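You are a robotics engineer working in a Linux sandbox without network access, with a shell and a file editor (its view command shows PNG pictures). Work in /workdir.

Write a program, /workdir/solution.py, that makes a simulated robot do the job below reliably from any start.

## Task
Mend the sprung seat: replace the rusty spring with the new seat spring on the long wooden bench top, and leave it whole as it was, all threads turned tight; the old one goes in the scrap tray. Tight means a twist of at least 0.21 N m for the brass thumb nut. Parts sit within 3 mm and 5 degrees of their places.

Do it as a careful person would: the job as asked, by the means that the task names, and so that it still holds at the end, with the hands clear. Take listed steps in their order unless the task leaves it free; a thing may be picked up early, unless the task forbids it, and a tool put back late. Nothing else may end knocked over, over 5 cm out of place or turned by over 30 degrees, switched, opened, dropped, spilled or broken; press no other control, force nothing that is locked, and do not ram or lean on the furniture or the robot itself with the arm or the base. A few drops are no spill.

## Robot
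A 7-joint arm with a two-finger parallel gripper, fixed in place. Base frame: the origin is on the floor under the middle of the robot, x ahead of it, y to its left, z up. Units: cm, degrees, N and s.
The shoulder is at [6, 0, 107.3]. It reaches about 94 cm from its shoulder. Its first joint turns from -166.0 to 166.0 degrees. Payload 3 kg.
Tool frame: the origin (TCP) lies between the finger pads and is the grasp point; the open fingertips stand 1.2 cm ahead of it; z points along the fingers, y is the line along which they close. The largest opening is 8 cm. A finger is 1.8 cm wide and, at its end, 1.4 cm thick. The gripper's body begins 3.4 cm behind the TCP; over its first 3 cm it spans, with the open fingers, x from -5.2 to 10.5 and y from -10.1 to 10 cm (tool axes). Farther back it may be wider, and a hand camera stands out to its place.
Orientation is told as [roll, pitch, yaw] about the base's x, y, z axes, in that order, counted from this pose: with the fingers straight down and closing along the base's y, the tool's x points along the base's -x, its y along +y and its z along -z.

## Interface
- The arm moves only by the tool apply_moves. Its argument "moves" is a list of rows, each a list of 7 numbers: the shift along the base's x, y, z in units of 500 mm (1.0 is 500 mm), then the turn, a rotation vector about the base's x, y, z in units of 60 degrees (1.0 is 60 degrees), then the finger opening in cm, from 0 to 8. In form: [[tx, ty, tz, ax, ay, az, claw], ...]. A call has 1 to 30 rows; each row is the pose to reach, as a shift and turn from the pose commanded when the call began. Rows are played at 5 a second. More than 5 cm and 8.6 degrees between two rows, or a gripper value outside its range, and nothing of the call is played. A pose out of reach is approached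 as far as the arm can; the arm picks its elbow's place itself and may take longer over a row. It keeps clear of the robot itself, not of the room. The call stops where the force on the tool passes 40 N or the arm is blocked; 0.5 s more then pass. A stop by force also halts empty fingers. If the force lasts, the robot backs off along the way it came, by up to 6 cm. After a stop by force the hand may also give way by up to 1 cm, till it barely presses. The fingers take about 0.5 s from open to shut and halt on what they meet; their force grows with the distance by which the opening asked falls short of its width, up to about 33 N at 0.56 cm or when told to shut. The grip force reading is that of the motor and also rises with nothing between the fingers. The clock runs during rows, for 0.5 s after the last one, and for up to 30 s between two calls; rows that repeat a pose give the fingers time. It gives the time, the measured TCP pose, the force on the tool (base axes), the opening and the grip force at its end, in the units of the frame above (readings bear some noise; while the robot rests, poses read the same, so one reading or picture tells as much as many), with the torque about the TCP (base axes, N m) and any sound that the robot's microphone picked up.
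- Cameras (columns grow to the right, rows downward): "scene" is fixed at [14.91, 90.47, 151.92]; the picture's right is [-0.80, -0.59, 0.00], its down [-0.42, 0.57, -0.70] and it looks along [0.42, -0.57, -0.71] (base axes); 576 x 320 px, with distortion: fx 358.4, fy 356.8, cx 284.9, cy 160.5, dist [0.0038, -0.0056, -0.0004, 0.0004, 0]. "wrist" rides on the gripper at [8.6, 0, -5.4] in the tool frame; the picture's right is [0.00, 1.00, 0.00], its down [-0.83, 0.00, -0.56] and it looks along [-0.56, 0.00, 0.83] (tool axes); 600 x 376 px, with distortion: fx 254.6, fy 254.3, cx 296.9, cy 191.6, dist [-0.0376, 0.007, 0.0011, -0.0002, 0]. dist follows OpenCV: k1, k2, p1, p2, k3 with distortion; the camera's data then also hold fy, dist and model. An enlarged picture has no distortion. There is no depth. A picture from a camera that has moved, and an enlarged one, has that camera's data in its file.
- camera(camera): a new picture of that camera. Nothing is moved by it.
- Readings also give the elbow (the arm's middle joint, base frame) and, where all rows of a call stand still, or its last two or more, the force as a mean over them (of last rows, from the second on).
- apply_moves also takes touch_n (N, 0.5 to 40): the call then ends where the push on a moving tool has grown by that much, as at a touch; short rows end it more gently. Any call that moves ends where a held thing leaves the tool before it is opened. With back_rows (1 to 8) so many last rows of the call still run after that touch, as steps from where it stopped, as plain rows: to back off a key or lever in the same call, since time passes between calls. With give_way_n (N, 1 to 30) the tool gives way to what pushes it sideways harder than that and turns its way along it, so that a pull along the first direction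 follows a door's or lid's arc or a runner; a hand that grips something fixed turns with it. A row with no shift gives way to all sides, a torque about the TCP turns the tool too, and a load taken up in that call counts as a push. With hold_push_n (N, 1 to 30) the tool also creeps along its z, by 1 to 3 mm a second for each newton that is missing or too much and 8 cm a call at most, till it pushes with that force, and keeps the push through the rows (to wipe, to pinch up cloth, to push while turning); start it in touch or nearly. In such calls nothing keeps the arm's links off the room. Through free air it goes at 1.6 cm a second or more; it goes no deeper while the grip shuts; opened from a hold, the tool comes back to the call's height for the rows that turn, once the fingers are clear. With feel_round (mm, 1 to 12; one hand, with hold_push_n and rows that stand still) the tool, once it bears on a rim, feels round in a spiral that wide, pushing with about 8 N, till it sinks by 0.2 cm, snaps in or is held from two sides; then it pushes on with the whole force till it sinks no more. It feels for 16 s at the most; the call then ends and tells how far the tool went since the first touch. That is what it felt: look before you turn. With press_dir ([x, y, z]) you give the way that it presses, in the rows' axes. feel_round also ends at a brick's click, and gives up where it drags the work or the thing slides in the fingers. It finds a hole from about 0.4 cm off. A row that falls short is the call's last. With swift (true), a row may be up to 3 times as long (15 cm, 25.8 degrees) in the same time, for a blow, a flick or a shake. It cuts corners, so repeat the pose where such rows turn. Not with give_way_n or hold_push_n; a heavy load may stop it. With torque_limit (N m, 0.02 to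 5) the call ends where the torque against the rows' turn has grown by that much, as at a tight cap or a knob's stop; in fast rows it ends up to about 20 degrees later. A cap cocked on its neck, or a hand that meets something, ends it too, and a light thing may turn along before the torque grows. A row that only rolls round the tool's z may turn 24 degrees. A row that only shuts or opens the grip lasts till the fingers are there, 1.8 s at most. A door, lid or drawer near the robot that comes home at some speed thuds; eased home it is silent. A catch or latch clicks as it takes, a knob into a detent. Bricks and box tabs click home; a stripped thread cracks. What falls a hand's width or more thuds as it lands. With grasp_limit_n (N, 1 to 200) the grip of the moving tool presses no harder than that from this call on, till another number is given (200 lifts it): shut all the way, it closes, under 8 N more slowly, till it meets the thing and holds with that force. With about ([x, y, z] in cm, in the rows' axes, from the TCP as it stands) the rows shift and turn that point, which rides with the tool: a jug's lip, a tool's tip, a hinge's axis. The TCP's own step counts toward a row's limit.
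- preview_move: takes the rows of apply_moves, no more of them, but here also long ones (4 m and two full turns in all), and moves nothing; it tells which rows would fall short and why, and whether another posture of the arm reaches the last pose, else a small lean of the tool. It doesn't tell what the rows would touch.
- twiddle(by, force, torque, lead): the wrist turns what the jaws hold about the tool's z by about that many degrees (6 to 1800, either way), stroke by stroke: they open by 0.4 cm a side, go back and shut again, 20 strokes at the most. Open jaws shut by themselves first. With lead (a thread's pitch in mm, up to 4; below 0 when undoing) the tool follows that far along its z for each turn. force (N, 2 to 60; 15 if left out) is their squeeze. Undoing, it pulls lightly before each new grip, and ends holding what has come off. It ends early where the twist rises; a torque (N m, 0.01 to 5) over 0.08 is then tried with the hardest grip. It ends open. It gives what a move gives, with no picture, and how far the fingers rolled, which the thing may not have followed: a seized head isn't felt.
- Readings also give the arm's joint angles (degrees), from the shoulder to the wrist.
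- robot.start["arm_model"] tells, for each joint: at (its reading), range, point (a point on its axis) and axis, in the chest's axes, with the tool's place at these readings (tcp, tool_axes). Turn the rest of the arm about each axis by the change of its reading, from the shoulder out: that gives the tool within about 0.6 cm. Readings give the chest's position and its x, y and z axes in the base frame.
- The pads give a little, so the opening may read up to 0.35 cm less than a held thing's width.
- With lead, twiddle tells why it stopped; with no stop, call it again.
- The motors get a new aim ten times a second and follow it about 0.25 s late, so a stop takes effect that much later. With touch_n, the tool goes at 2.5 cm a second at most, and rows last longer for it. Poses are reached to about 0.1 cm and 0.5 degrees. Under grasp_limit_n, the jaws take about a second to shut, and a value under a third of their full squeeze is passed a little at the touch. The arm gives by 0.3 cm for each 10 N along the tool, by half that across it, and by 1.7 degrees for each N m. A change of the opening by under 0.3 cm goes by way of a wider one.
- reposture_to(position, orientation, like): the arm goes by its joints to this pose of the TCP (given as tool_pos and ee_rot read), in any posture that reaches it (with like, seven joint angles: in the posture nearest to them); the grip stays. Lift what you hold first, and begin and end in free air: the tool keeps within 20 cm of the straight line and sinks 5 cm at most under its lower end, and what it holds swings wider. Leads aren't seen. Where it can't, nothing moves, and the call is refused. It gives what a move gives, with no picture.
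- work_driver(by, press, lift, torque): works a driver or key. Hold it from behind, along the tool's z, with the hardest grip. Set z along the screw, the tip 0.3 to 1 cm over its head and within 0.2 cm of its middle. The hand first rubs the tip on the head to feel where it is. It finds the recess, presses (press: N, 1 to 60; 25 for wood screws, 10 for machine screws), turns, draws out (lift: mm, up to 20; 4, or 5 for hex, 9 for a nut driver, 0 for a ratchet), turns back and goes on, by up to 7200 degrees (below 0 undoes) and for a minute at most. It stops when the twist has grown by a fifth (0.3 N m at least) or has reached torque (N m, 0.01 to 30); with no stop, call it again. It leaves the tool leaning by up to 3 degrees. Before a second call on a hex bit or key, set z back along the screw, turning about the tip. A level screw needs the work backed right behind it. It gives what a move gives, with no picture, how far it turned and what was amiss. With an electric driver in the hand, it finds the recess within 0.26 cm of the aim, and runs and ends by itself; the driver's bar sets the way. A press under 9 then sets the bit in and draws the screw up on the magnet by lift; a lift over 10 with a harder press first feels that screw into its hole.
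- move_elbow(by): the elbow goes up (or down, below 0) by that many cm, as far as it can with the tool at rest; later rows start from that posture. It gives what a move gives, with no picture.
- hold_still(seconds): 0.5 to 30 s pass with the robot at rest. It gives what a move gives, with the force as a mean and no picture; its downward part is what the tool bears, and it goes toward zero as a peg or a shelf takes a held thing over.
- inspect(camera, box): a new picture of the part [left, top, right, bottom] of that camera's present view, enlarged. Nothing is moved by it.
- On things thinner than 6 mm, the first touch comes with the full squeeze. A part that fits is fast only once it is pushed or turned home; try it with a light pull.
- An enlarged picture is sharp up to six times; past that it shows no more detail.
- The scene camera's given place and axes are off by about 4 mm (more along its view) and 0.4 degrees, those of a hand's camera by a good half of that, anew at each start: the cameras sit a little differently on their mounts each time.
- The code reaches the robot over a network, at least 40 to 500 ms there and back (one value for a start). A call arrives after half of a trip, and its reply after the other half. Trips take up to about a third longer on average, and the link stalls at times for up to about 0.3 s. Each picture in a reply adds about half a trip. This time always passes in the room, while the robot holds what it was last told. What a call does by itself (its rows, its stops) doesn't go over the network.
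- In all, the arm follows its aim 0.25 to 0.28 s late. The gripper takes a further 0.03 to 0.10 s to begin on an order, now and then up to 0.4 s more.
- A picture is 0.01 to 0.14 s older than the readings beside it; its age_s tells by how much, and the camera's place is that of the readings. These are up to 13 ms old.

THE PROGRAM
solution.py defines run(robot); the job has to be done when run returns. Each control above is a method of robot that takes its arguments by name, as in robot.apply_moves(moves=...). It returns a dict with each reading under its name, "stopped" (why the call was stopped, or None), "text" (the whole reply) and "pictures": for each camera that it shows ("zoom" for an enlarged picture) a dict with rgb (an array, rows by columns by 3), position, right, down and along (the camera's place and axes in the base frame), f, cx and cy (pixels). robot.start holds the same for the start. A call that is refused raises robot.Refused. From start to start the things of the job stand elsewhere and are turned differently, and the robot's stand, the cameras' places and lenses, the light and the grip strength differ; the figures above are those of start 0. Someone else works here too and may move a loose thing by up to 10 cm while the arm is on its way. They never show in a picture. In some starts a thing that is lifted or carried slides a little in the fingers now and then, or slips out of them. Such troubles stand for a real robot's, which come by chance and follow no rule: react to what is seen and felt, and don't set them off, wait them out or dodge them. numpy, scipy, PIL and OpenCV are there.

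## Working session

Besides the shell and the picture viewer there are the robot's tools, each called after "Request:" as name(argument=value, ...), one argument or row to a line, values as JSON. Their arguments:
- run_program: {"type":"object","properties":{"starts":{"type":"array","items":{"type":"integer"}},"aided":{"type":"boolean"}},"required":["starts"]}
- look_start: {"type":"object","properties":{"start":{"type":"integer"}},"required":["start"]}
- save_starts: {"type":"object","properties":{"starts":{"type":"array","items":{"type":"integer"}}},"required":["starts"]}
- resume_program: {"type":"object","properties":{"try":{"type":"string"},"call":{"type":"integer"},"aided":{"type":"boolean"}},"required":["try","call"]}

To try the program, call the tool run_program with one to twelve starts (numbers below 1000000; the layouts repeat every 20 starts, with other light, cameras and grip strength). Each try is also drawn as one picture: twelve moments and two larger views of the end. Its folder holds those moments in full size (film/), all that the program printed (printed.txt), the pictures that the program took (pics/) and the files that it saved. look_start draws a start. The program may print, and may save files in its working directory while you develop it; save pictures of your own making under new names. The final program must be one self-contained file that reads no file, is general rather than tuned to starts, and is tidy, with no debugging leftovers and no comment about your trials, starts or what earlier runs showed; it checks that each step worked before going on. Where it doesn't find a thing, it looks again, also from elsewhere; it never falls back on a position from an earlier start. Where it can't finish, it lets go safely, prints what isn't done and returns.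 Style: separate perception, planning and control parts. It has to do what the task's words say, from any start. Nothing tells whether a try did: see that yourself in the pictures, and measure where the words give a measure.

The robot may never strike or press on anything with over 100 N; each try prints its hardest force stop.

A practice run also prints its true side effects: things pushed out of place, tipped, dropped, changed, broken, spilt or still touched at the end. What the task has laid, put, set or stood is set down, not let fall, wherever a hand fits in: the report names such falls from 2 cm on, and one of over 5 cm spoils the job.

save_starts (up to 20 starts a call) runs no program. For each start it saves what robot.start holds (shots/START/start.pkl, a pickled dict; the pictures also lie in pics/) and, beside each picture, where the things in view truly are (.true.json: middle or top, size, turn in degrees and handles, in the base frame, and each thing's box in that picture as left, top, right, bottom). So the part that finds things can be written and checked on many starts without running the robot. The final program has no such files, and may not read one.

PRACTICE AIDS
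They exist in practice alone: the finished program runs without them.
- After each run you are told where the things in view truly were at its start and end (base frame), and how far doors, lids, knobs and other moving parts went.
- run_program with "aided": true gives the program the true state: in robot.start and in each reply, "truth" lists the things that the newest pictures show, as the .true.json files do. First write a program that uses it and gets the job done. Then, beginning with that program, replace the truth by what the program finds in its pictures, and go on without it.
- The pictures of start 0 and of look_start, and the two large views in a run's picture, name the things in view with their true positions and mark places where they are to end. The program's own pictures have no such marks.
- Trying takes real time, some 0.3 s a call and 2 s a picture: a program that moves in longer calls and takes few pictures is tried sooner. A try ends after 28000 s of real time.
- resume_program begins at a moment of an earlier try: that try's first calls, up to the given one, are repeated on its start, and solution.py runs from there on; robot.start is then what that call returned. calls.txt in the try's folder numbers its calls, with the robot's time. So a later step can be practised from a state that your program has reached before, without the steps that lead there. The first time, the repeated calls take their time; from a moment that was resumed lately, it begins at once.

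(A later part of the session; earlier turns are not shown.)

```bash
cd /workdir; cat src/h_job.py
```

```text
# ======================================================================================
# The job
# ======================================================================================

ATTEMPTS = 10
CLEARANCE = 1.6         # under a carried thing, which may slide down in the fingers
STROKE = 280.0          # degrees that the wrist turns a nut in one grip
SEATED_TWIST = 0.15     # the twist at which a nut has met the bar
TIGHT_TWIST = 0.25      # the 0.21 N m that count as tight, and the sensor's noise
FIRM_TWIST = 0.31       # the twist to stop at, if the fingers don't slip before


class Hand:
    """Picks things up, carries them and sets them down."""

    def __init__(self, arm, lookout):
        self.arm, self.lookout = arm, lookout
        self.thing = None       # what is held,
        self.held = None        # its pose in the tool frame,
        self.first = None       # the same when it was gripped, and what the camera made of it then,
        self.seen = None        # and what the camera makes of it now, if it finds it
        self.blocked = []       # things as they were held where something lay under them

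    def pick_up(self, thing):
        arm, lookout, kind = self.arm, self.lookout, thing.kind
        lookout.locate(thing)
        for margin, overlook in ((1.0, 0), (0.5, 0), (0, 0), (0, 3)):
            ways = grips(thing, lookout.ground(thing, margin, overlook))
            if ways:
                break
        else:
            raise Mishap("there is no room to grip it")
        tool, held = ways[0]
        arm.claw = kind.width + OPEN_BY
        planned = thing.pose = tool @ held
        lookout.go(tool.shifted(-APPROACH * tool.axis))
        if not lookout.confirm(thing, [lookout.view()], lying=FAINT) or spacing(thing.pose.p, planned.p) > 0.6:
            raise Mishap("it is no longer where it was")
        tool = tool.shifted(thing.pose.p - planned.p)
        if not arm.feel_to(tool, SLOW):
            raise Mishap("the hand met something on its way in")
        arm.grip(kind.width)
        self.take(thing)

    def take(self, thing):
        """Notes how a thing sits in the fingers, while it still rests on its support."""
        view = self.lookout.view()
        self.thing = thing
        self.held = view.tool.inverse() @ refine([view], thing.kind, thing.pose, spans=(8, 5, 3, 2))
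        self.seen, backed = see_in_hand(view, thing.kind, self.held)
        self.first = (self.held, self.seen, backed)

    def check_grip(self):
        """Notes any slide of the thing in the fingers."""
        view, kind = self.lookout.view(), self.thing.kind
        held, first, clearly = self.first
        seen, backed = see_in_hand(view, kind, self.seen or first, tilts=(0,))
        if backed < 0.8 * clearly:
            self.arm.rest()
            seen, backed = see_in_hand(view, kind, self.seen or first, tilts=np.arange(-42, 43, 6))
        self.seen = seen if backed > 0.35 else None
        if self.seen:
            self.held = slide(view, kind, first, seen) @ held

    def way_to(self, tool, clearance):
        kind, ground = self.thing.kind, self.lookout.ground(self.thing)
        return route(ground, self.arm.aim, tool, hand_points(kind.width), clearance, self.held(kind.bulk))

    def carry(self, tool):
        """Lifts the held thing and takes it, low and feeling its way, to just over a tool pose."""
        if not self.arm.feel_to(tool_pose(self.way_to(tool, CLEARANCE)[0]), SLOW, TUG):
            raise Mishap("it doesn't come up")
        for higher in (0, 1.5, 3, 5):
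            self.check_grip()
            if self.arm.follow(self.way_to(tool, CLEARANCE + higher), STEADY, touch_n=BRUSH):
                return
        raise Mishap("it met something on the way")

    def height_over(self, goal):
        """How far the held thing's lowest point is over where it will be at its goal."""
        pose, kind = self.arm.tool @ self.held, self.thing.kind
        return pose.p[2] - kind.depth(pose.R) - goal.p[2] + kind.depth(goal.R)

    def lower(self, goal):
        """Lowers the held thing till it bears. Tells how high over its goal it is."""
        arm = self.arm
        if arm.feel_to(arm.aim.shifted(-Z * (self.height_over(goal) + 0.8)), CREEP):
            raise Mishap("it met nothing where it was to be set down")
        self.check_grip()
        return self.height_over(goal)

    def let_go(self):
        """Opens the fingers and draws the hand back."""
        arm = self.arm
        if self.thing is not None:
            thing, self.thing = self.thing, None
            thing.pose, thing.fallen = self.lookout.landing(thing, arm.tool @ self.held), True
            arm.open(thing.kind.width + OPEN_BY)
        elif arm.claw == 0:
            arm.open(min(8.0, arm.opening + OPEN_BY))
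        arm.move(arm.aim.shifted(-APPROACH * arm.aim.axis), STEADY)

    def set_down(self, goal, tool):
        """Sets the held thing down on level ground, and checks that it stands there."""
        thing = self.thing
        self.carry(tool)
        self.check_grip()
        if self.lower(goal) > (0.6 if goal.tilt < 10 else 1.2):
            self.blocked.append(Thing(thing.kind, goal))
            raise Mishap("it bears on something")
        self.let_go()
        if goal.tilt > 10 or not self.lookout.confirm(thing, [self.lookout.view()]):
            self.lookout.locate(thing)

    def park(self):
        """Sets the held thing down on the bare bench."""
        lookout, thing = self.lookout, self.thing
        room = lookout.terrain.room(lookout.others(thing) + self.blocked)
        spots = parking_spots(thing.kind, room, lookout.terrain.bench, self.arm.tool, lookout.seat.pose)
        self.set_down(*parking(thing.kind, self.held, spots, lookout.ground(thing), self.arm.aim))

    def fit(self, goal, rim_height):
        """Puts the held thing onto its studs or boss. False where the grip doesn't allow it."""
        arm, lookout, thing = self.arm, self.lookout, self.thing
        ground = lookout.ground(thing)
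        tool = placing(thing.kind, self.held, goal, ground, arm.aim)
        if tool is None or tool.tilt < 155:
            return False
        self.carry(tool)
        for attempt in range(4):
            self.check_grip()
            tool = placing(thing.kind, self.held, goal, ground, arm.aim)
            if tool is None or not self.seen:
                return False
            arm.settle(tool.shifted(Z * (rim_height + 0.5)))
            high = self.lower(goal)
            if high > 0.35:
                arm.feel_for_hole()
                self.check_grip()
                high = self.height_over(goal)
            if abs(high) < 0.35 and spacing((arm.tool @ self.held).p, goal.p) < 0.5:
                self.let_go()
                thing.pose, thing.fallen = goal, False
                return True
            arm.move(arm.aim.shifted(Z * (rim_height + 0.7 - high)), SLOW)
        return False


class Job:
    def __init__(self, robot):
        self.arm = Arm(robot)
        self.lookout = Lookout(self.arm)
        self.hand = Hand(self.arm, self.lookout)

    def steps(self):
        lookout = self.lookout
        return [
            ("find the parts", lookout.survey),
            ("take the first nut off", lambda: self.take_off(lookout.nuts[0], -STUD_X)),
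            ("take the second nut off", lambda: self.take_off(lookout.nuts[1], STUD_X)),
            ("lift the bar off", lambda: self.put_aside(lookout.bar)),
            ("put the rusty spring in the scrap tray", self.scrap),
            ("fit the new spring", lambda: self.put_on(lookout.spring, 0, 0, BOSS_TOP)),
            ("put the bar back", lambda: self.put_on(lookout.bar, 0, BAR_LEVEL, STUD_TOP - BAR_LEVEL)),
            ("screw the first nut on", lambda: self.screw_on(lookout.nuts[0], -STUD_X)),
            ("screw the second nut on", lambda: self.screw_on(lookout.nuts[1], STUD_X)),
            ("tighten the first nut", lambda: self.tighten(-STUD_X)),
            ("tighten the second nut", lambda: self.tighten(STUD_X)),
            ("check the work", self.check),
        ]

    def do(self, name, step):
        for _ in range(ATTEMPTS):
            try:
                for thing in [thing for thing in self.lookout.things if thing.fallen]:
                    self.lookout.locate(thing)
                return step()
            except Mishap as mishap:
                print(f"{name}: {mishap}")
                self.recover()
        raise Failure("it went wrong again and again")

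    def recover(self):
        """Gets the hand empty and clear, setting down what it still holds."""
        if self.hand.thing is not None and self.arm.gripped:
            with suppress(Mishap):
                self.hand.park()
                return
        with suppress(Mishap):
            if self.hand.thing is not None and self.arm.gripped:
                self.arm.feel_to(self.arm.aim.shifted(-Z * 20), SLOW)
        with suppress(Mishap):
            self.hand.let_go()
            self.arm.unwind()

    def put_aside(self, thing):
        """Takes a thing off the seat, unless it lies on the bench already."""
        if self.hand.thing is not thing:
            self.lookout.locate(thing)
            if thing.pose.p[2] < self.lookout.terrain.bench + 0.3 and thing.pose.tilt < 10:
                return
            self.hand.pick_up(thing)
        self.hand.park()
        if thing.pose.tilt > 10:
            raise Mishap("it doesn't stand upright")

    def put_on(self, thing, x, level, rim_height):
        lookout = self.lookout
        lookout.locate_seat()
        self.hand.pick_up(thing)
        if not self.hand.fit(lookout.on_seat(x, level), rim_height):
            raise Mishap("it can't be put on from this grip")
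        lookout.locate_seat()
        lookout.locate(thing)
        if np.linalg.norm(thing.pose.p - lookout.on_seat(x, level).p) > 0.28 or thing.pose.tilt > 4:
            raise Mishap("it doesn't sit in its place")

    def scrap(self):
        lookout, hand, rusty = self.lookout, self.hand, self.lookout.rusty
        if self.scrapped():
            return
        hand.pick_up(rusty)
        goal = lookout.tray.pose @ Pose(Z * TRAY_FLOOR)
        tool = placing(rusty.kind, hand.held, goal, lookout.ground(rusty), self.arm.aim)
        if tool is None:
            raise Mishap("it can't be set in the tray from this grip")
        hand.set_down(goal, tool)
        if not self.scrapped():
            raise Mishap("it isn't in the tray")

    def scrapped(self):
        lookout = self.lookout
        lookout.locate(lookout.tray)
        lookout.locate(lookout.rusty)
        return np.all(np.abs(lookout.tray.pose.inverse()(lookout.rusty.middle)) < (5, 4, 3.5))

    def grip_nut(self, x, risen, roll, arrive=False):
        """Takes a fresh grip on the nut of a stud, with the wrist at a roll."""
        arm = self.arm
        place = self.lookout.on_seat(x, NUT_LEVEL + risen + NUT.grip).p
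        yaw = bearing(place) + roll
        if arrive:
            arm.claw = NUT.width + OPEN_BY
            self.lookout.go(aimed(place + Z * APPROACH, 0))
            if not arm.feel_to(aimed(place, 0), SLOW):
                raise Mishap("the hand met something on its way to the nut")
        else:
            arm.open(NUT.width + 1.3)
        if not arm.roll(yaw - stance(arm.aim)[5], place, 22):
            raise Mishap("the open hand doesn't turn round the nut")
        if spacing(arm.tool.p, place) > 0.08:
            arm.settle(aimed(place, yaw))
        arm.grip(NUT.width)
        return place

    def take_off(self, nut, x):
        """Unscrews a nut, if it is still on its stud, and puts it aside."""
        arm, lookout = self.arm, self.lookout
        lookout.locate_seat()
        if spacing(nut.pose.p, lookout.on_seat(x, 0).p) < 0.5:
            for stroke in range(15):
                risen = min(nut.pose.p[2] - lookout.on_seat(x, NUT_LEVEL).p[2], THREAD_LENGTH)
                loose = risen > THREAD_LENGTH - 0.01
                if loose and self.comes_off(nut, x, arrive=stroke == 0):
                    break
                place = self.grip_nut(x, risen, ROLL_RANGE[0] + 5, arrive=stroke == 0 and not loose)
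                rise = min(STROKE / 360 * THREAD_PITCH, THREAD_LENGTH - risen)
                arm.roll(STROKE, place + Z * rise, 22)
                nut.pose = lookout.on_seat(x, NUT_LEVEL + risen + rise)
            else:
                raise Failure("the nut doesn't come off")
        self.put_aside(nut)

    def comes_off(self, nut, x, arrive):
        """Tries the nut with a light pull, and keeps it in hand if it is free."""
        arm = self.arm
        self.grip_nut(x, THREAD_LENGTH, -bearing(nut.pose.p), arrive)
        self.hand.take(nut)
        if arm.feel_to(arm.aim.shifted(Z * 0.6), CREEP):
            return True
        self.hand.thing = None
        return False

    def screw_on(self, nut, x):
        arm, lookout = self.arm, self.lookout
        lookout.locate_seat()
        if spacing(nut.pose.p, lookout.on_seat(x, 0).p) > 0.5:
            self.put_on(nut, x, NUT_LEVEL + THREAD_LENGTH, STUD_TOP - NUT_LEVEL - THREAD_LENGTH)
        for stroke in range(14):
            risen = max(nut.pose.p[2] - lookout.on_seat(x, NUT_LEVEL).p[2], 0)
            place = self.grip_nut(x, risen, ROLL_RANGE[1] - 5, arrive=stroke == 0)
            sink = min(STROKE / 360 * THREAD_PITCH, risen)
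            nut.pose = lookout.on_seat(x, NUT_LEVEL + risen - sink)
            pace = 22 if risen > 2 * THREAD_PITCH else 10
            if not arm.roll(-STROKE, place - Z * sink, pace, torque_limit=SEATED_TWIST):
                break
        self.hand.let_go()
        views = [view for side in (-50, 30) for view in lookout.look_at(nut.middle, 16, side, 15)]
        nut.pose = fit_pose(views, nut_edges, nut.pose, (0.1, 0.1, 0.5, 0, 0, 0))
        if nut.pose.p[2] > lookout.on_seat(x, NUT_LEVEL).p[2] + 0.15:
            raise Mishap("the nut isn't down on the bar")

    def tighten(self, x):
        """Turns a nut in small steps till it stands the twist with the wrist at rest."""
        arm = self.arm
        self.lookout.locate_seat()
        for stroke in range(6):
            place, twists = self.grip_nut(x, 0, 20, arrive=stroke == 0), []
            while len(twists) < 16 and max(twists, default=0) < FIRM_TWIST:
                arm.roll(-3, place, 3)
                twists.append(arm.twist)
            if max(twists) > TIGHT_TWIST:
                return self.hand.let_go()
        raise Mishap("the nut doesn't get tight")

    def check(self):
        lookout = self.lookout
        self.scrap()
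        lookout.locate_seat()
        views = lookout.look_at(lookout.seat.pose(Z * 3), 30)
        if backing(views, whole_seat_edges, lookout.seat.pose) < 0.5:
            raise Failure("the seat doesn't look whole")


def run(robot):
    job = Job(robot)
    steps = job.steps()
    for done, (name, step) in enumerate(steps):
        try:
            job.do(name, step)
        except (Failure, robot.Refused) as failure:
            with suppress(Failure, robot.Refused):
                job.recover()
            print(f"Stopped: {failure}. Not done: {'; '.join(name for name, _ in steps[done:])}.")
            return
    print("The seat is mended.")
```

```bash
cd /workdir; cat src/a_geometry.py src/b_parts.py src/c_view.py
```

```text
"""Mend the sprung seat: nuts off, bar off, spring exchanged, bar on, nuts tight.

Lengths are in cm, angles in degrees, forces in N and twists in N m, all in the base frame.
"""
from contextlib import suppress
from copy import copy
from dataclasses import dataclass, replace
from itertools import combinations, product
from typing import Callable

import cv2
import numpy as np
from scipy import ndimage
from scipy.optimize import least_squares
from scipy.spatial.transform import Rotation

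# ======================================================================================
# Geometry
# ======================================================================================

X, Y, Z = np.eye(3)


class Failure(Exception):
    """The job can't be finished."""


class Mishap(Failure):
    """A step went wrong, and may be tried again."""


def unit(v):
    return v / np.maximum(np.linalg.norm(v, axis=-1, keepdims=True), 1e-9)


def turn(rotvec):
    return Rotation.from_rotvec(rotvec, degrees=True).as_matrix()


def rotvec(matrix):
    return Rotation.from_matrix(matrix).as_rotvec(degrees=True)


def angle(a, b):
    return float(np.degrees(np.arccos(np.clip(unit(a) @ unit(b), -1, 1))))


def swing(a, b):
    """The shortest turn that takes direction a to direction b."""
    axis = np.cross(a, b)
    if np.linalg.norm(axis) < 1e-6:
        axis = np.cross(a, X if abs(a[0]) < 0.9 else Y)
    return turn(unit(axis) * angle(a, b))


def heading(v):
    return float(np.degrees(np.arctan2(v[1], v[0])))


def wrap(degrees, about=0.0, period=360.0):
    return (degrees - about + period / 2) % period - period / 2 + about


def flat(v):
    return np.array([v[0], v[1], 0.0])


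def at_height(p, z):
    return np.array([p[0], p[1], z])


def spacing(a, b):
    """Horizontal distance."""
    return float(np.hypot(a[0] - b[0], a[1] - b[1]))


class Pose:
    """A place and an orientation. Calling it takes points from its frame to the outer one."""

    def __init__(self, p=(0, 0, 0), R=np.eye(3)):
        self.p, self.R = np.array(p, float), np.array(R, float)

    def __call__(self, points):
        return np.asarray(points, float) @ self.R.T + self.p

    def __matmul__(self, inner):
        return Pose(self(inner.p), self.R @ inner.R)

    def inverse(self):
        return Pose(-self.p @ self.R, self.R.T)

    def shifted(self, shift):
        return Pose(self.p + shift, self.R)

    def nudged(self, step, axes=np.eye(3)):
        """Shifted by step[:3] and turned about its origin by step[3:], both along the given axes."""
        return Pose(self.p + axes @ step[:3], turn(axes @ step[3:]) @ self.R)

    @property
    def axis(self):
        return self.R[:, 2]

    @property
    def tilt(self):
        return angle(self.axis, Z)

    @property
    def yaw(self):
        return heading(self.R[:, 0])


# ======================================================================================
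# The parts: their sizes and colours, and the edges that each shows to an eye.
# A part's origin is the middle of its foot (the seat's: of its board's top), z is its axis,
# and x runs along the bar.
# ======================================================================================

STUD_X = 8.5            # the studs, from the middle of the seat
STUD_TOP = 7.15         # heights over the seat's board
BAR_LEVEL = 5.0
NUT_LEVEL = 5.5
BOSS_TOP = 1.2
BOARD_LEVEL = 5.6       # the board's top over the bench
THREAD_PITCH = 0.125
THREAD_LENGTH = 0.75    # a loose nut rests on its stud this far over the bar
TRAY_FLOOR = 0.4

# Ranges of redness, blueness and lightness, as log ratios against the bench's wood.
ANY = (-9, 9)
WOOD = ((-0.135, 0.09), (-0.24, 0.3), ANY)
STEEL = ((-9, -0.125), (0.15, 9), ANY)
BLACK = ((-9, -0.125), (0.15, 9), (-9, 0.25))
RUST = ((0.045, 0.25), (0.05, 9), (-9, -0.1))
UNLIKE_CUSHION = ((-9, 0.13), ANY, ANY)
BRASS = ((-0.3, 0.5), (-9, -0.3), ANY)
YELLOW = ((-0.3, 0.15), (-9, -0.18), ANY)


def circle(radius, z, count=32):
    """Points and outward normals of a circle round the z axis."""
    a = (np.arange(count) + 0.5) * 2 * np.pi / count
    normals = np.stack([np.cos(a), np.sin(a), 0 * a], 1)
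    return normals * radius + Z * z, normals


def rounded_box(half_x, half_y, radius, z, step=0.7):
    """Points and outward normals of a rectangle with round corners."""
    a, b = half_x - radius, half_y - radius
    sides = [((half_x, y), (1, 0)) for y in np.arange(step / 2, b, step)]
    sides += [((x, half_y), (0, 1)) for x in np.arange(step / 2, a, step)]
    sides += [((a + radius * np.cos(t), b + radius * np.sin(t)), (np.cos(t), np.sin(t)))
              for t in np.linspace(0, np.pi / 2, int(1.5 * radius / step) + 2)[1:-1]]
    quarter = np.array(sides, float)
    whole = np.concatenate([quarter * s for s in ((1, 1), (-1, 1), (-1, -1), (1, -1))])
    points, normals = np.pad(whole, ((0, 0), (0, 0), (0, 1))).transpose(1, 0, 2)
    return points + Z * z, normals


def cylinder(radius, bottom, top, x=0.0):
    return np.concatenate([circle(radius, z, 16)[0] for z in (bottom, top)]) + X * x


def slab(half_x, half_y, radius, bottom, top):
    corner = cylinder(radius, bottom, top)
    return corner + np.sign(corner) * (half_x - radius, half_y - radius, 0)


def lattice(xs, ys, zs):
    return np.array([(x, y, z) for x in xs for y in ys for z in zs], float)


def rim(outline, eye=None, near=True):
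    """An outline as an edge (points, tangents): whole, or its side near to or far from the eye."""
    points, normals = outline
    keep = slice(None)
    if eye is not None:
        facing = np.sum(unit(eye - points) * normals, 1)
        keep = facing > 0.05 if near else facing < -0.02
    return points[keep], np.cross(Z, normals[keep])


def flanks(radius, heights, eye):
    """The two lines along which a cylinder's side meets the background."""
    toward, away = unit(flat(eye)), max(np.linalg.norm(flat(eye)), 1.05 * radius)
    along, across = radius ** 2 / away, radius * np.sqrt(1 - (radius / away) ** 2)
    points = np.array([toward * along + np.cross(Z, toward) * across * s + Z * z
                       for s in (-1, 1) for z in heights])
    return points, np.tile(Z, (len(points), 1))


def joined(*edges):
    return tuple(np.concatenate(column) for column in zip(*edges))


def placed(edges, offset, eye):
    points, tangents = edges(eye - offset)
    return points + offset, tangents


def nut_edges(eye):
    above, below = eye[2] > 1.8, eye[2] < 0.4
    edges = [rim(circle(1.5, 1.8, 40)) if above else rim(circle(1.53, 1.8, 40), eye),
             rim(circle(1.5, 0.4, 40)) if below else rim(circle(1.53, 0.4, 40), eye),
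             flanks(1.58, (0.7, 1.1, 1.5), eye)]
    if angle(eye, Z) > 70:
        edges.append(rim(circle(0.98, 0.0), None if below else eye))
    if abs(angle(eye, Z) - 90) > 20:
        edges.append(rim(circle(0.44, 1.8 if above else 0.0, 20)))
    return joined(*edges)


def wire_ring(z, eye, outer, near):
    """The outer or inner contour of a spring's end ring, on the side near to or far from the eye."""
    points, normals = circle(1.5, z, 48)
    tangents, sight = np.cross(Z, normals), unit(eye - points)
    outward = unit(np.cross(tangents, sight)) * np.sign(eye[2] - z)
    facing = np.sum(sight * normals, 1)
    keep = (facing > -0.1 if outer else facing > -0.3) if near else facing < 0.1
    return (points + outward * (0.32 if outer else -0.32))[keep], tangents[keep]


def spring_edges(eye):
    face, back = (4.66, 0.34) if eye[2] > 2.5 else (0.34, 4.66)
    return joined(wire_ring(face, eye, outer=True, near=False), wire_ring(face, eye, outer=False, near=True),
                  wire_ring(back, eye, outer=True, near=True), flanks(1.82, np.linspace(0.7, 4.3, 10), eye))


def bar_outline(eye):
    face, back = (0.5, 0.0) if eye[2] > 0.25 else (0.0, 0.5)
    edges = [rim(rounded_box(11.8, 2.18, 0.05, face, 0.5), eye, near=False),
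             rim(rounded_box(11.8, 2.18, 0.05, back, 0.5), eye)]
    if eye[2] > 5:
        edges += [rim(circle(1.23, 3.2)), rim(circle(1.66, 3.1), eye, near=False)]
    elif angle(eye, Z) < 110:
        edges += [rim(circle(1.66, 3.2), eye), flanks(1.66, np.linspace(1.5, 3.0, 5), eye)]
    return joined(*edges)


def bar_edges(eye):
    holes = [placed(lambda _: rim(circle(0.46, 0.5 * (eye[2] > 0), 16)), X * x, eye)
             for x in (-STUD_X, STUD_X) if abs(angle(eye, Z) - 90) > 25]
    return joined(bar_outline(eye), *holes)


def board_edges(eye):
    return joined(rim(rounded_box(15, 10, 4.25, 0.0), eye, near=False),
                  rim(rounded_box(15, 10, 4.25, -0.85), eye))


def whole_seat_edges(eye):
    nuts = [placed(nut_edges, np.array([x, 0, NUT_LEVEL]), eye) for x in (-STUD_X, STUD_X)]
    return joined(board_edges(eye), placed(bar_outline, Z * BAR_LEVEL, eye), *nuts)


def tray_edges(eye):
    return joined(rim(rounded_box(6.48, 5.48, 1.0, 2.5), eye, near=False), rim(rounded_box(6.28, 5.28, 0.8, 2.5), eye),
                  rim(rounded_box(6.42, 5.42, 1.0, 0.0, 1.4), eye))


@dataclass(frozen=True, eq=False)
class Kind:
    name: str
    colour: tuple
    edges: Callable
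    body: np.ndarray        # corner points of the convex shape that has the colour
    blocks: tuple = ()      # the convex blocks that it is built of, where the body isn't all
    period: int = 0         # the turn about z after which it looks the same; 0 if it is round
    rests: tuple = ((0, 0),)  # the tilts about x at which it rests, each with the range from which it falls there
    reversible: bool = False  # whether it is the same upside down
    width: float = 0.0      # between the pads
    holds: tuple = ()       # where on its axis the TCP may be, the usual place first
    blur: float = 0.2       # how far off the camera may place it in the hand
    framed: float = 1.0     # the share of its outline at which another colour begins
    fringe: float = 0.0     # how far in from its outline it mirrors the bench

    @property
    def middle(self):
        return (self.body.min(0) + self.body.max(0)) / 2

    @property
    def grip(self):
        return self.holds[0]

    @property
    def length(self):
        return np.ptp(self.body[:, 0])

    @property
    def solids(self):
        return self.blocks or (self.body,)

    @property
    def bulk(self):
        """Points that fill the box round its body."""
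        return lattice(*(np.linspace(low, high, int((high - low) / 1.2) + 2)
                         for low, high in zip(self.body.min(0), self.body.max(0))))

    def depth(self, attitude):
        """How far it reaches under its origin, in one attitude or in each of many."""
        return -np.min(attitude[..., 2, :] @ np.concatenate(self.solids).T, -1)


BOARD = slab(15, 10, 4.25, -0.85, 0)
PLATE = lattice((-11.8, -4, 4, 11.8), (-2.2, 2.2), (0, 0.5))
TRAY_WALLS = [lattice((-6.5, 6.5), (5.2 * s, 5.5 * s), (0, 2.5)) for s in (-1, 1)] + \
             [lattice((6.2 * s, 6.5 * s), (-5.5, 5.5), (0, 2.5)) for s in (-1, 1)]
SEAT_POSTS = [cylinder(radius, 0, top, x) for radius, top in ((1.85, BAR_LEVEL), (0.4, STUD_TOP))
              for x in (-STUD_X, STUD_X)]

NUT = Kind("brass thumb nut", BRASS, nut_edges, np.concatenate([cylinder(1.57, 0.4, 1.8), circle(1.0, 0, 16)[0]]),
           rests=((0, 50), (90, 18), (180, 30)), width=3.15, holds=(1.5, 0.9, 0.3), blur=0.5)
NEW_SPRING = Kind("new seat spring", STEEL, spring_edges, cylinder(1.85, 0, 5),
                  rests=((0, 18), (90, 25)), reversible=True, width=3.65, holds=(4.3, 3.5, 2.5), blur=0.5, fringe=0.5)
RUSTY_SPRING = replace(NEW_SPRING, name="rusty spring", colour=RUST, fringe=0.0)
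BAR = Kind("mounting bar", BLACK, bar_edges, PLATE, (PLATE, cylinder(1.65, 0, 3.2)), 180,
           rests=((0, 60), (101, 10)), width=3.3, holds=(2.1, 2.5))
TRAY = Kind("scrap tray", YELLOW, tray_edges, slab(6.5, 5.5, 1.0, 0, 2.5),
            (slab(6.5, 5.5, 1.0, 0, TRAY_FLOOR), *TRAY_WALLS), 180)
SEAT = Kind("sprung seat", UNLIKE_CUSHION, board_edges, BOARD,
            (BOARD, slab(16.5, 11.5, 5.5, -BOARD_LEVEL, -0.9), cylinder(1.0, 0, BOSS_TOP), *SEAT_POSTS), 180,
            framed=0.5)


@dataclass(eq=False)
class Thing:
    kind: Kind
    pose: Pose
    fallen: bool = False    # it fell since it was last seen, and may lie any way up

    @property
    def middle(self):
        return self.pose(self.kind.middle)


# ======================================================================================
# Perception
# ======================================================================================

def camera_pose(picture):
    axes = np.stack([picture[k] for k in ("right", "down", "along")], 1)
    return Pose(picture["position"], Rotation.from_matrix(axes).as_matrix())


class View:
    """One picture of the hand camera, with its camera model."""

    def __init__(self, picture, tool, opening, mount, wood=None):
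        self.picture, self.tool = picture, tool
        self.rgb = cv2.GaussianBlur(picture["rgb"].astype(np.float32), (0, 0), 0.7)
        red, green, blue = np.log(self.rgb + 4).transpose(2, 0, 1)
        self.tint = np.stack([red - green, blue - green, green], -1)
        self.wood = np.median(self.tint[::4, ::4], (0, 1)) if wood is None else wood
        self.camera = tool @ mount
        self.clear = np.ones(self.rgb.shape[:2], np.float32)
        for piece in finger_pieces(opening):
            self.hide(tool(piece))

    def hide(self, points):
        """Leaves out the part of the picture that a convex block covers."""
        cv2.fillConvexPoly(self.clear, cv2.convexHull(self.project(points).round().astype(np.int32)), 0)

    def without(self, blocks):
        view = copy(self)
        view.clear = self.clear.copy()
        for block in blocks:
            view.hide(block)
        return view

    def mask(self, colour):
        """How much each pixel has a colour, from 0 to 1."""
        low, high = np.array(colour).T + self.wood
        depth = np.minimum(self.tint - low, high - self.tint) / (0.05, 0.1, 0.3)
        return np.clip(depth + 0.5, 0, 1).prod(-1).astype(np.float32)

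    def patches(self, colour):
        """The same with narrow gaps filled, such as those between a spring's coils."""
        return cv2.morphologyEx(self.mask(colour), cv2.MORPH_CLOSE, np.ones((5, 5)))

    def rays(self, pixels):
        """The directions in which pixels look."""
        lens = self.picture
        matrix = np.array([[lens["f"], 0, lens["cx"]], [0, lens.get("fy", lens["f"]), lens["cy"]], [0, 0, 1]])
        plane = cv2.undistortPoints(pixels[:, None], matrix, np.array(lens.get("dist", np.zeros(5))))[:, 0]
        return np.pad(plane, ((0, 0), (0, 1)), constant_values=1) @ self.camera.R.T

    def project(self, points):
        """Pixel coordinates of points; those far outside the view land far outside the picture."""
        v = (np.asarray(points, float) - self.camera.p) @ self.camera.R
        depth = np.maximum(v[..., 2], 1e-3)
        x, y = np.clip(v[..., 0] / depth, -2, 2), np.clip(v[..., 1] / depth, -2, 2)
        k1, k2, p1, p2, k3 = self.picture.get("dist", np.zeros(5))
        r2 = np.minimum(x * x + y * y, 2.5)
        gain = 1 + r2 * (k1 + r2 * (k2 + r2 * k3))
        u = x * gain + 2 * p1 * x * y + p2 * (r2 + 2 * x * x)
        w = y * gain + p1 * (r2 + 2 * y * y) + 2 * p2 * x * y
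        f = self.picture["f"]
        return np.stack([self.picture["cx"] + f * u, self.picture["cy"] + self.picture.get("fy", f) * w], -1)

    def sample(self, image, pixels):
        """Values of a picture-sized image at pixel coordinates, zero outside."""
        grid = pixels.reshape(-1, 2).astype(np.float32)
        rows = np.pad(grid, ((0, -len(grid) % 1000 or 1000 * (len(grid) == 0)), (0, 0))).reshape(-1, 1000, 2)
        values = cv2.remap(image, rows, None, cv2.INTER_LINEAR)
        return values.reshape(-1, *image.shape[2:])[:len(grid)].reshape(*pixels.shape[:-1], *image.shape[2:])

    def sees(self, pixels):
        """Whether pixels lie in the picture and beside the fingers."""
        return self.sample(self.clear, pixels) > 0.99

    def trace(self, edges, pose, span):
        """Looks across each of a model's edges, up to span pixels, for an edge in the picture.

        Gives the model's points that are in view, their normals in the picture, the pixels
        found and a weight from 0 to 1 for each.
        """
        points, tangents = edges(pose.inverse()(self.camera.p))
        pixels = self.project(pose(points))
        along = unit(self.project(pose(points + 0.02 * tangents)) - pixels)
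        normals = along[:, ::-1] * (1, -1)
        steps = np.arange(-span - 1.5, span + 1.51, 0.5)
        lines = pixels[:, None] + steps[None, :, None] * normals[:, None]
        seen = self.sees(lines[:, [0, len(steps) // 2, -1]]).all(1)
        points, normals, along, pixels, lines = (a[seen] for a in (points, normals, along, pixels, lines))
        profile = sum(self.sample(self.rgb, lines + s * along[:, None]) for s in (-1, 0, 1)) / 3
        slope = np.linalg.norm(profile[:, 4:] - profile[:, :-4], axis=2)
        contrast = slope / (profile[:, 2:-2].mean(2) + 25)
        inner = slope[:, 1:-1]
        peaks = (inner >= slope[:, :-2]) & (inner > slope[:, 2:])
        merit = peaks * np.tanh(contrast[:, 1:-1] / 0.35) * np.exp(-0.5 * (steps[3:-3] / span) ** 2)
        best, row = merit.argmax(1), np.arange(len(points))
        before, at, after = (slope[row, best + k] for k in range(3))
        offset = steps[3:-3][best] + 0.25 * (before - after) / np.minimum(before - 2 * at + after, -1e-6)
        weight = peaks[row, best] * np.clip((contrast[row, best + 1] - 0.05) / 0.2, 0, 1)
        return points, normals, pixels + np.clip(offset, -span, span)[:, None] * normals, weight

    def misses(self, traced, pose):
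        """How far, in weighted pixels, each traced edge lies from the model at a pose."""
        points, normals, found, weight = traced
        return np.sum((self.project(pose(points)) - found) * normals, 1) * weight

    def support(self, edges, pose, within=1.2):
        """The share of a model's edges in view that the picture bears out, and their number.

        Edges count by how well they fix the model in the direction in which it is worst fixed.
        """
        points, normals, found, weight = self.trace(edges, pose, 2 * within)
        hits = weight * (np.abs(np.sum((self.project(pose(points)) - found) * normals, 1)) < within)
        say = (normals @ circle(1, 0, 24)[1][:12, :2].T) ** 2
        return float(np.min((hits @ say + 5 * hits.sum() / max(len(hits), 1)) / (say.sum(0) + 5))), len(points)


def robust(misses, scale):
    """Residuals whose squares level off for outliers."""
    return misses / np.sqrt(1 + (misses / scale) ** 2) / 0.5


def fit_pose(views, edges, pose, freedom, axes=np.eye(3), spans=(6, 4, 2.5, 1.5)):
    """Moves a model onto the edges in the pictures. freedom: how far each of six ways may go."""
    freedom, step = np.array(freedom, float), np.zeros(6)
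    for span in spans:
        traced = [view.trace(edges, pose.nudged(step * freedom, axes), span) for view in views]

        def residuals(s):
            moved = pose.nudged(s * freedom, axes)
            return np.concatenate([s] + [robust(v.misses(t, moved), span / 2.5) for v, t in zip(views, traced)])
        step = least_squares(residuals, step, max_nfev=8).x
    return pose.nudged(step * freedom, axes)


def fit_mount(views, mount, edges, pose, height=None, spans=(7, 5, 3, 2, 1.5, 1.5)):
    """Finds how the hand camera truly sits on its mount, with the pose of a level model whose height may be known."""
    freedom = np.array([0.25] * 3 + [0.3] * 3 + [2, 2, 2 * (height is None), 0, 0, 5])
    step = np.zeros(12)
    if height is not None:
        step[2], pose = (pose.p[2] - height) / freedom[2], Pose(at_height(pose.p, height), pose.R)

    def apply(s):
        for view in views:
            view.camera = view.tool @ mount.nudged(s[:6] * freedom[:6])
        return pose.nudged(s[6:] * freedom[6:])
    for span in spans:
        moved = apply(step)
        traced = [view.trace(edges, moved, span) for view in views]

        def residuals(s):
            moved = apply(s)
            return np.concatenate([s] + [robust(v.misses(t, moved), span / 2.5) for v, t in zip(views, traced)])
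        step = least_squares(residuals, step, max_nfev=8).x
    return mount.nudged(step[:6] * freedom[:6]), apply(step)


def finger_pieces(opening):
    """Corner points, in the tool frame, of the convex pieces of the fingers that the camera sees."""
    sections = ((1.25, 0.95, 0.0, 1.5), (-1.3, 1.0, 0.0, 1.6), (-4.5, 1.9, 1.6, 5.2))
    rings = [lattice((-half, half), (opening / 2 + inner, opening / 2 + outer), (z,))
             for z, half, inner, outer in sections]
    return [np.concatenate(pair) * (1, side, 1) for side in (-1, 1) for pair in zip(rings, rings[1:])]
```

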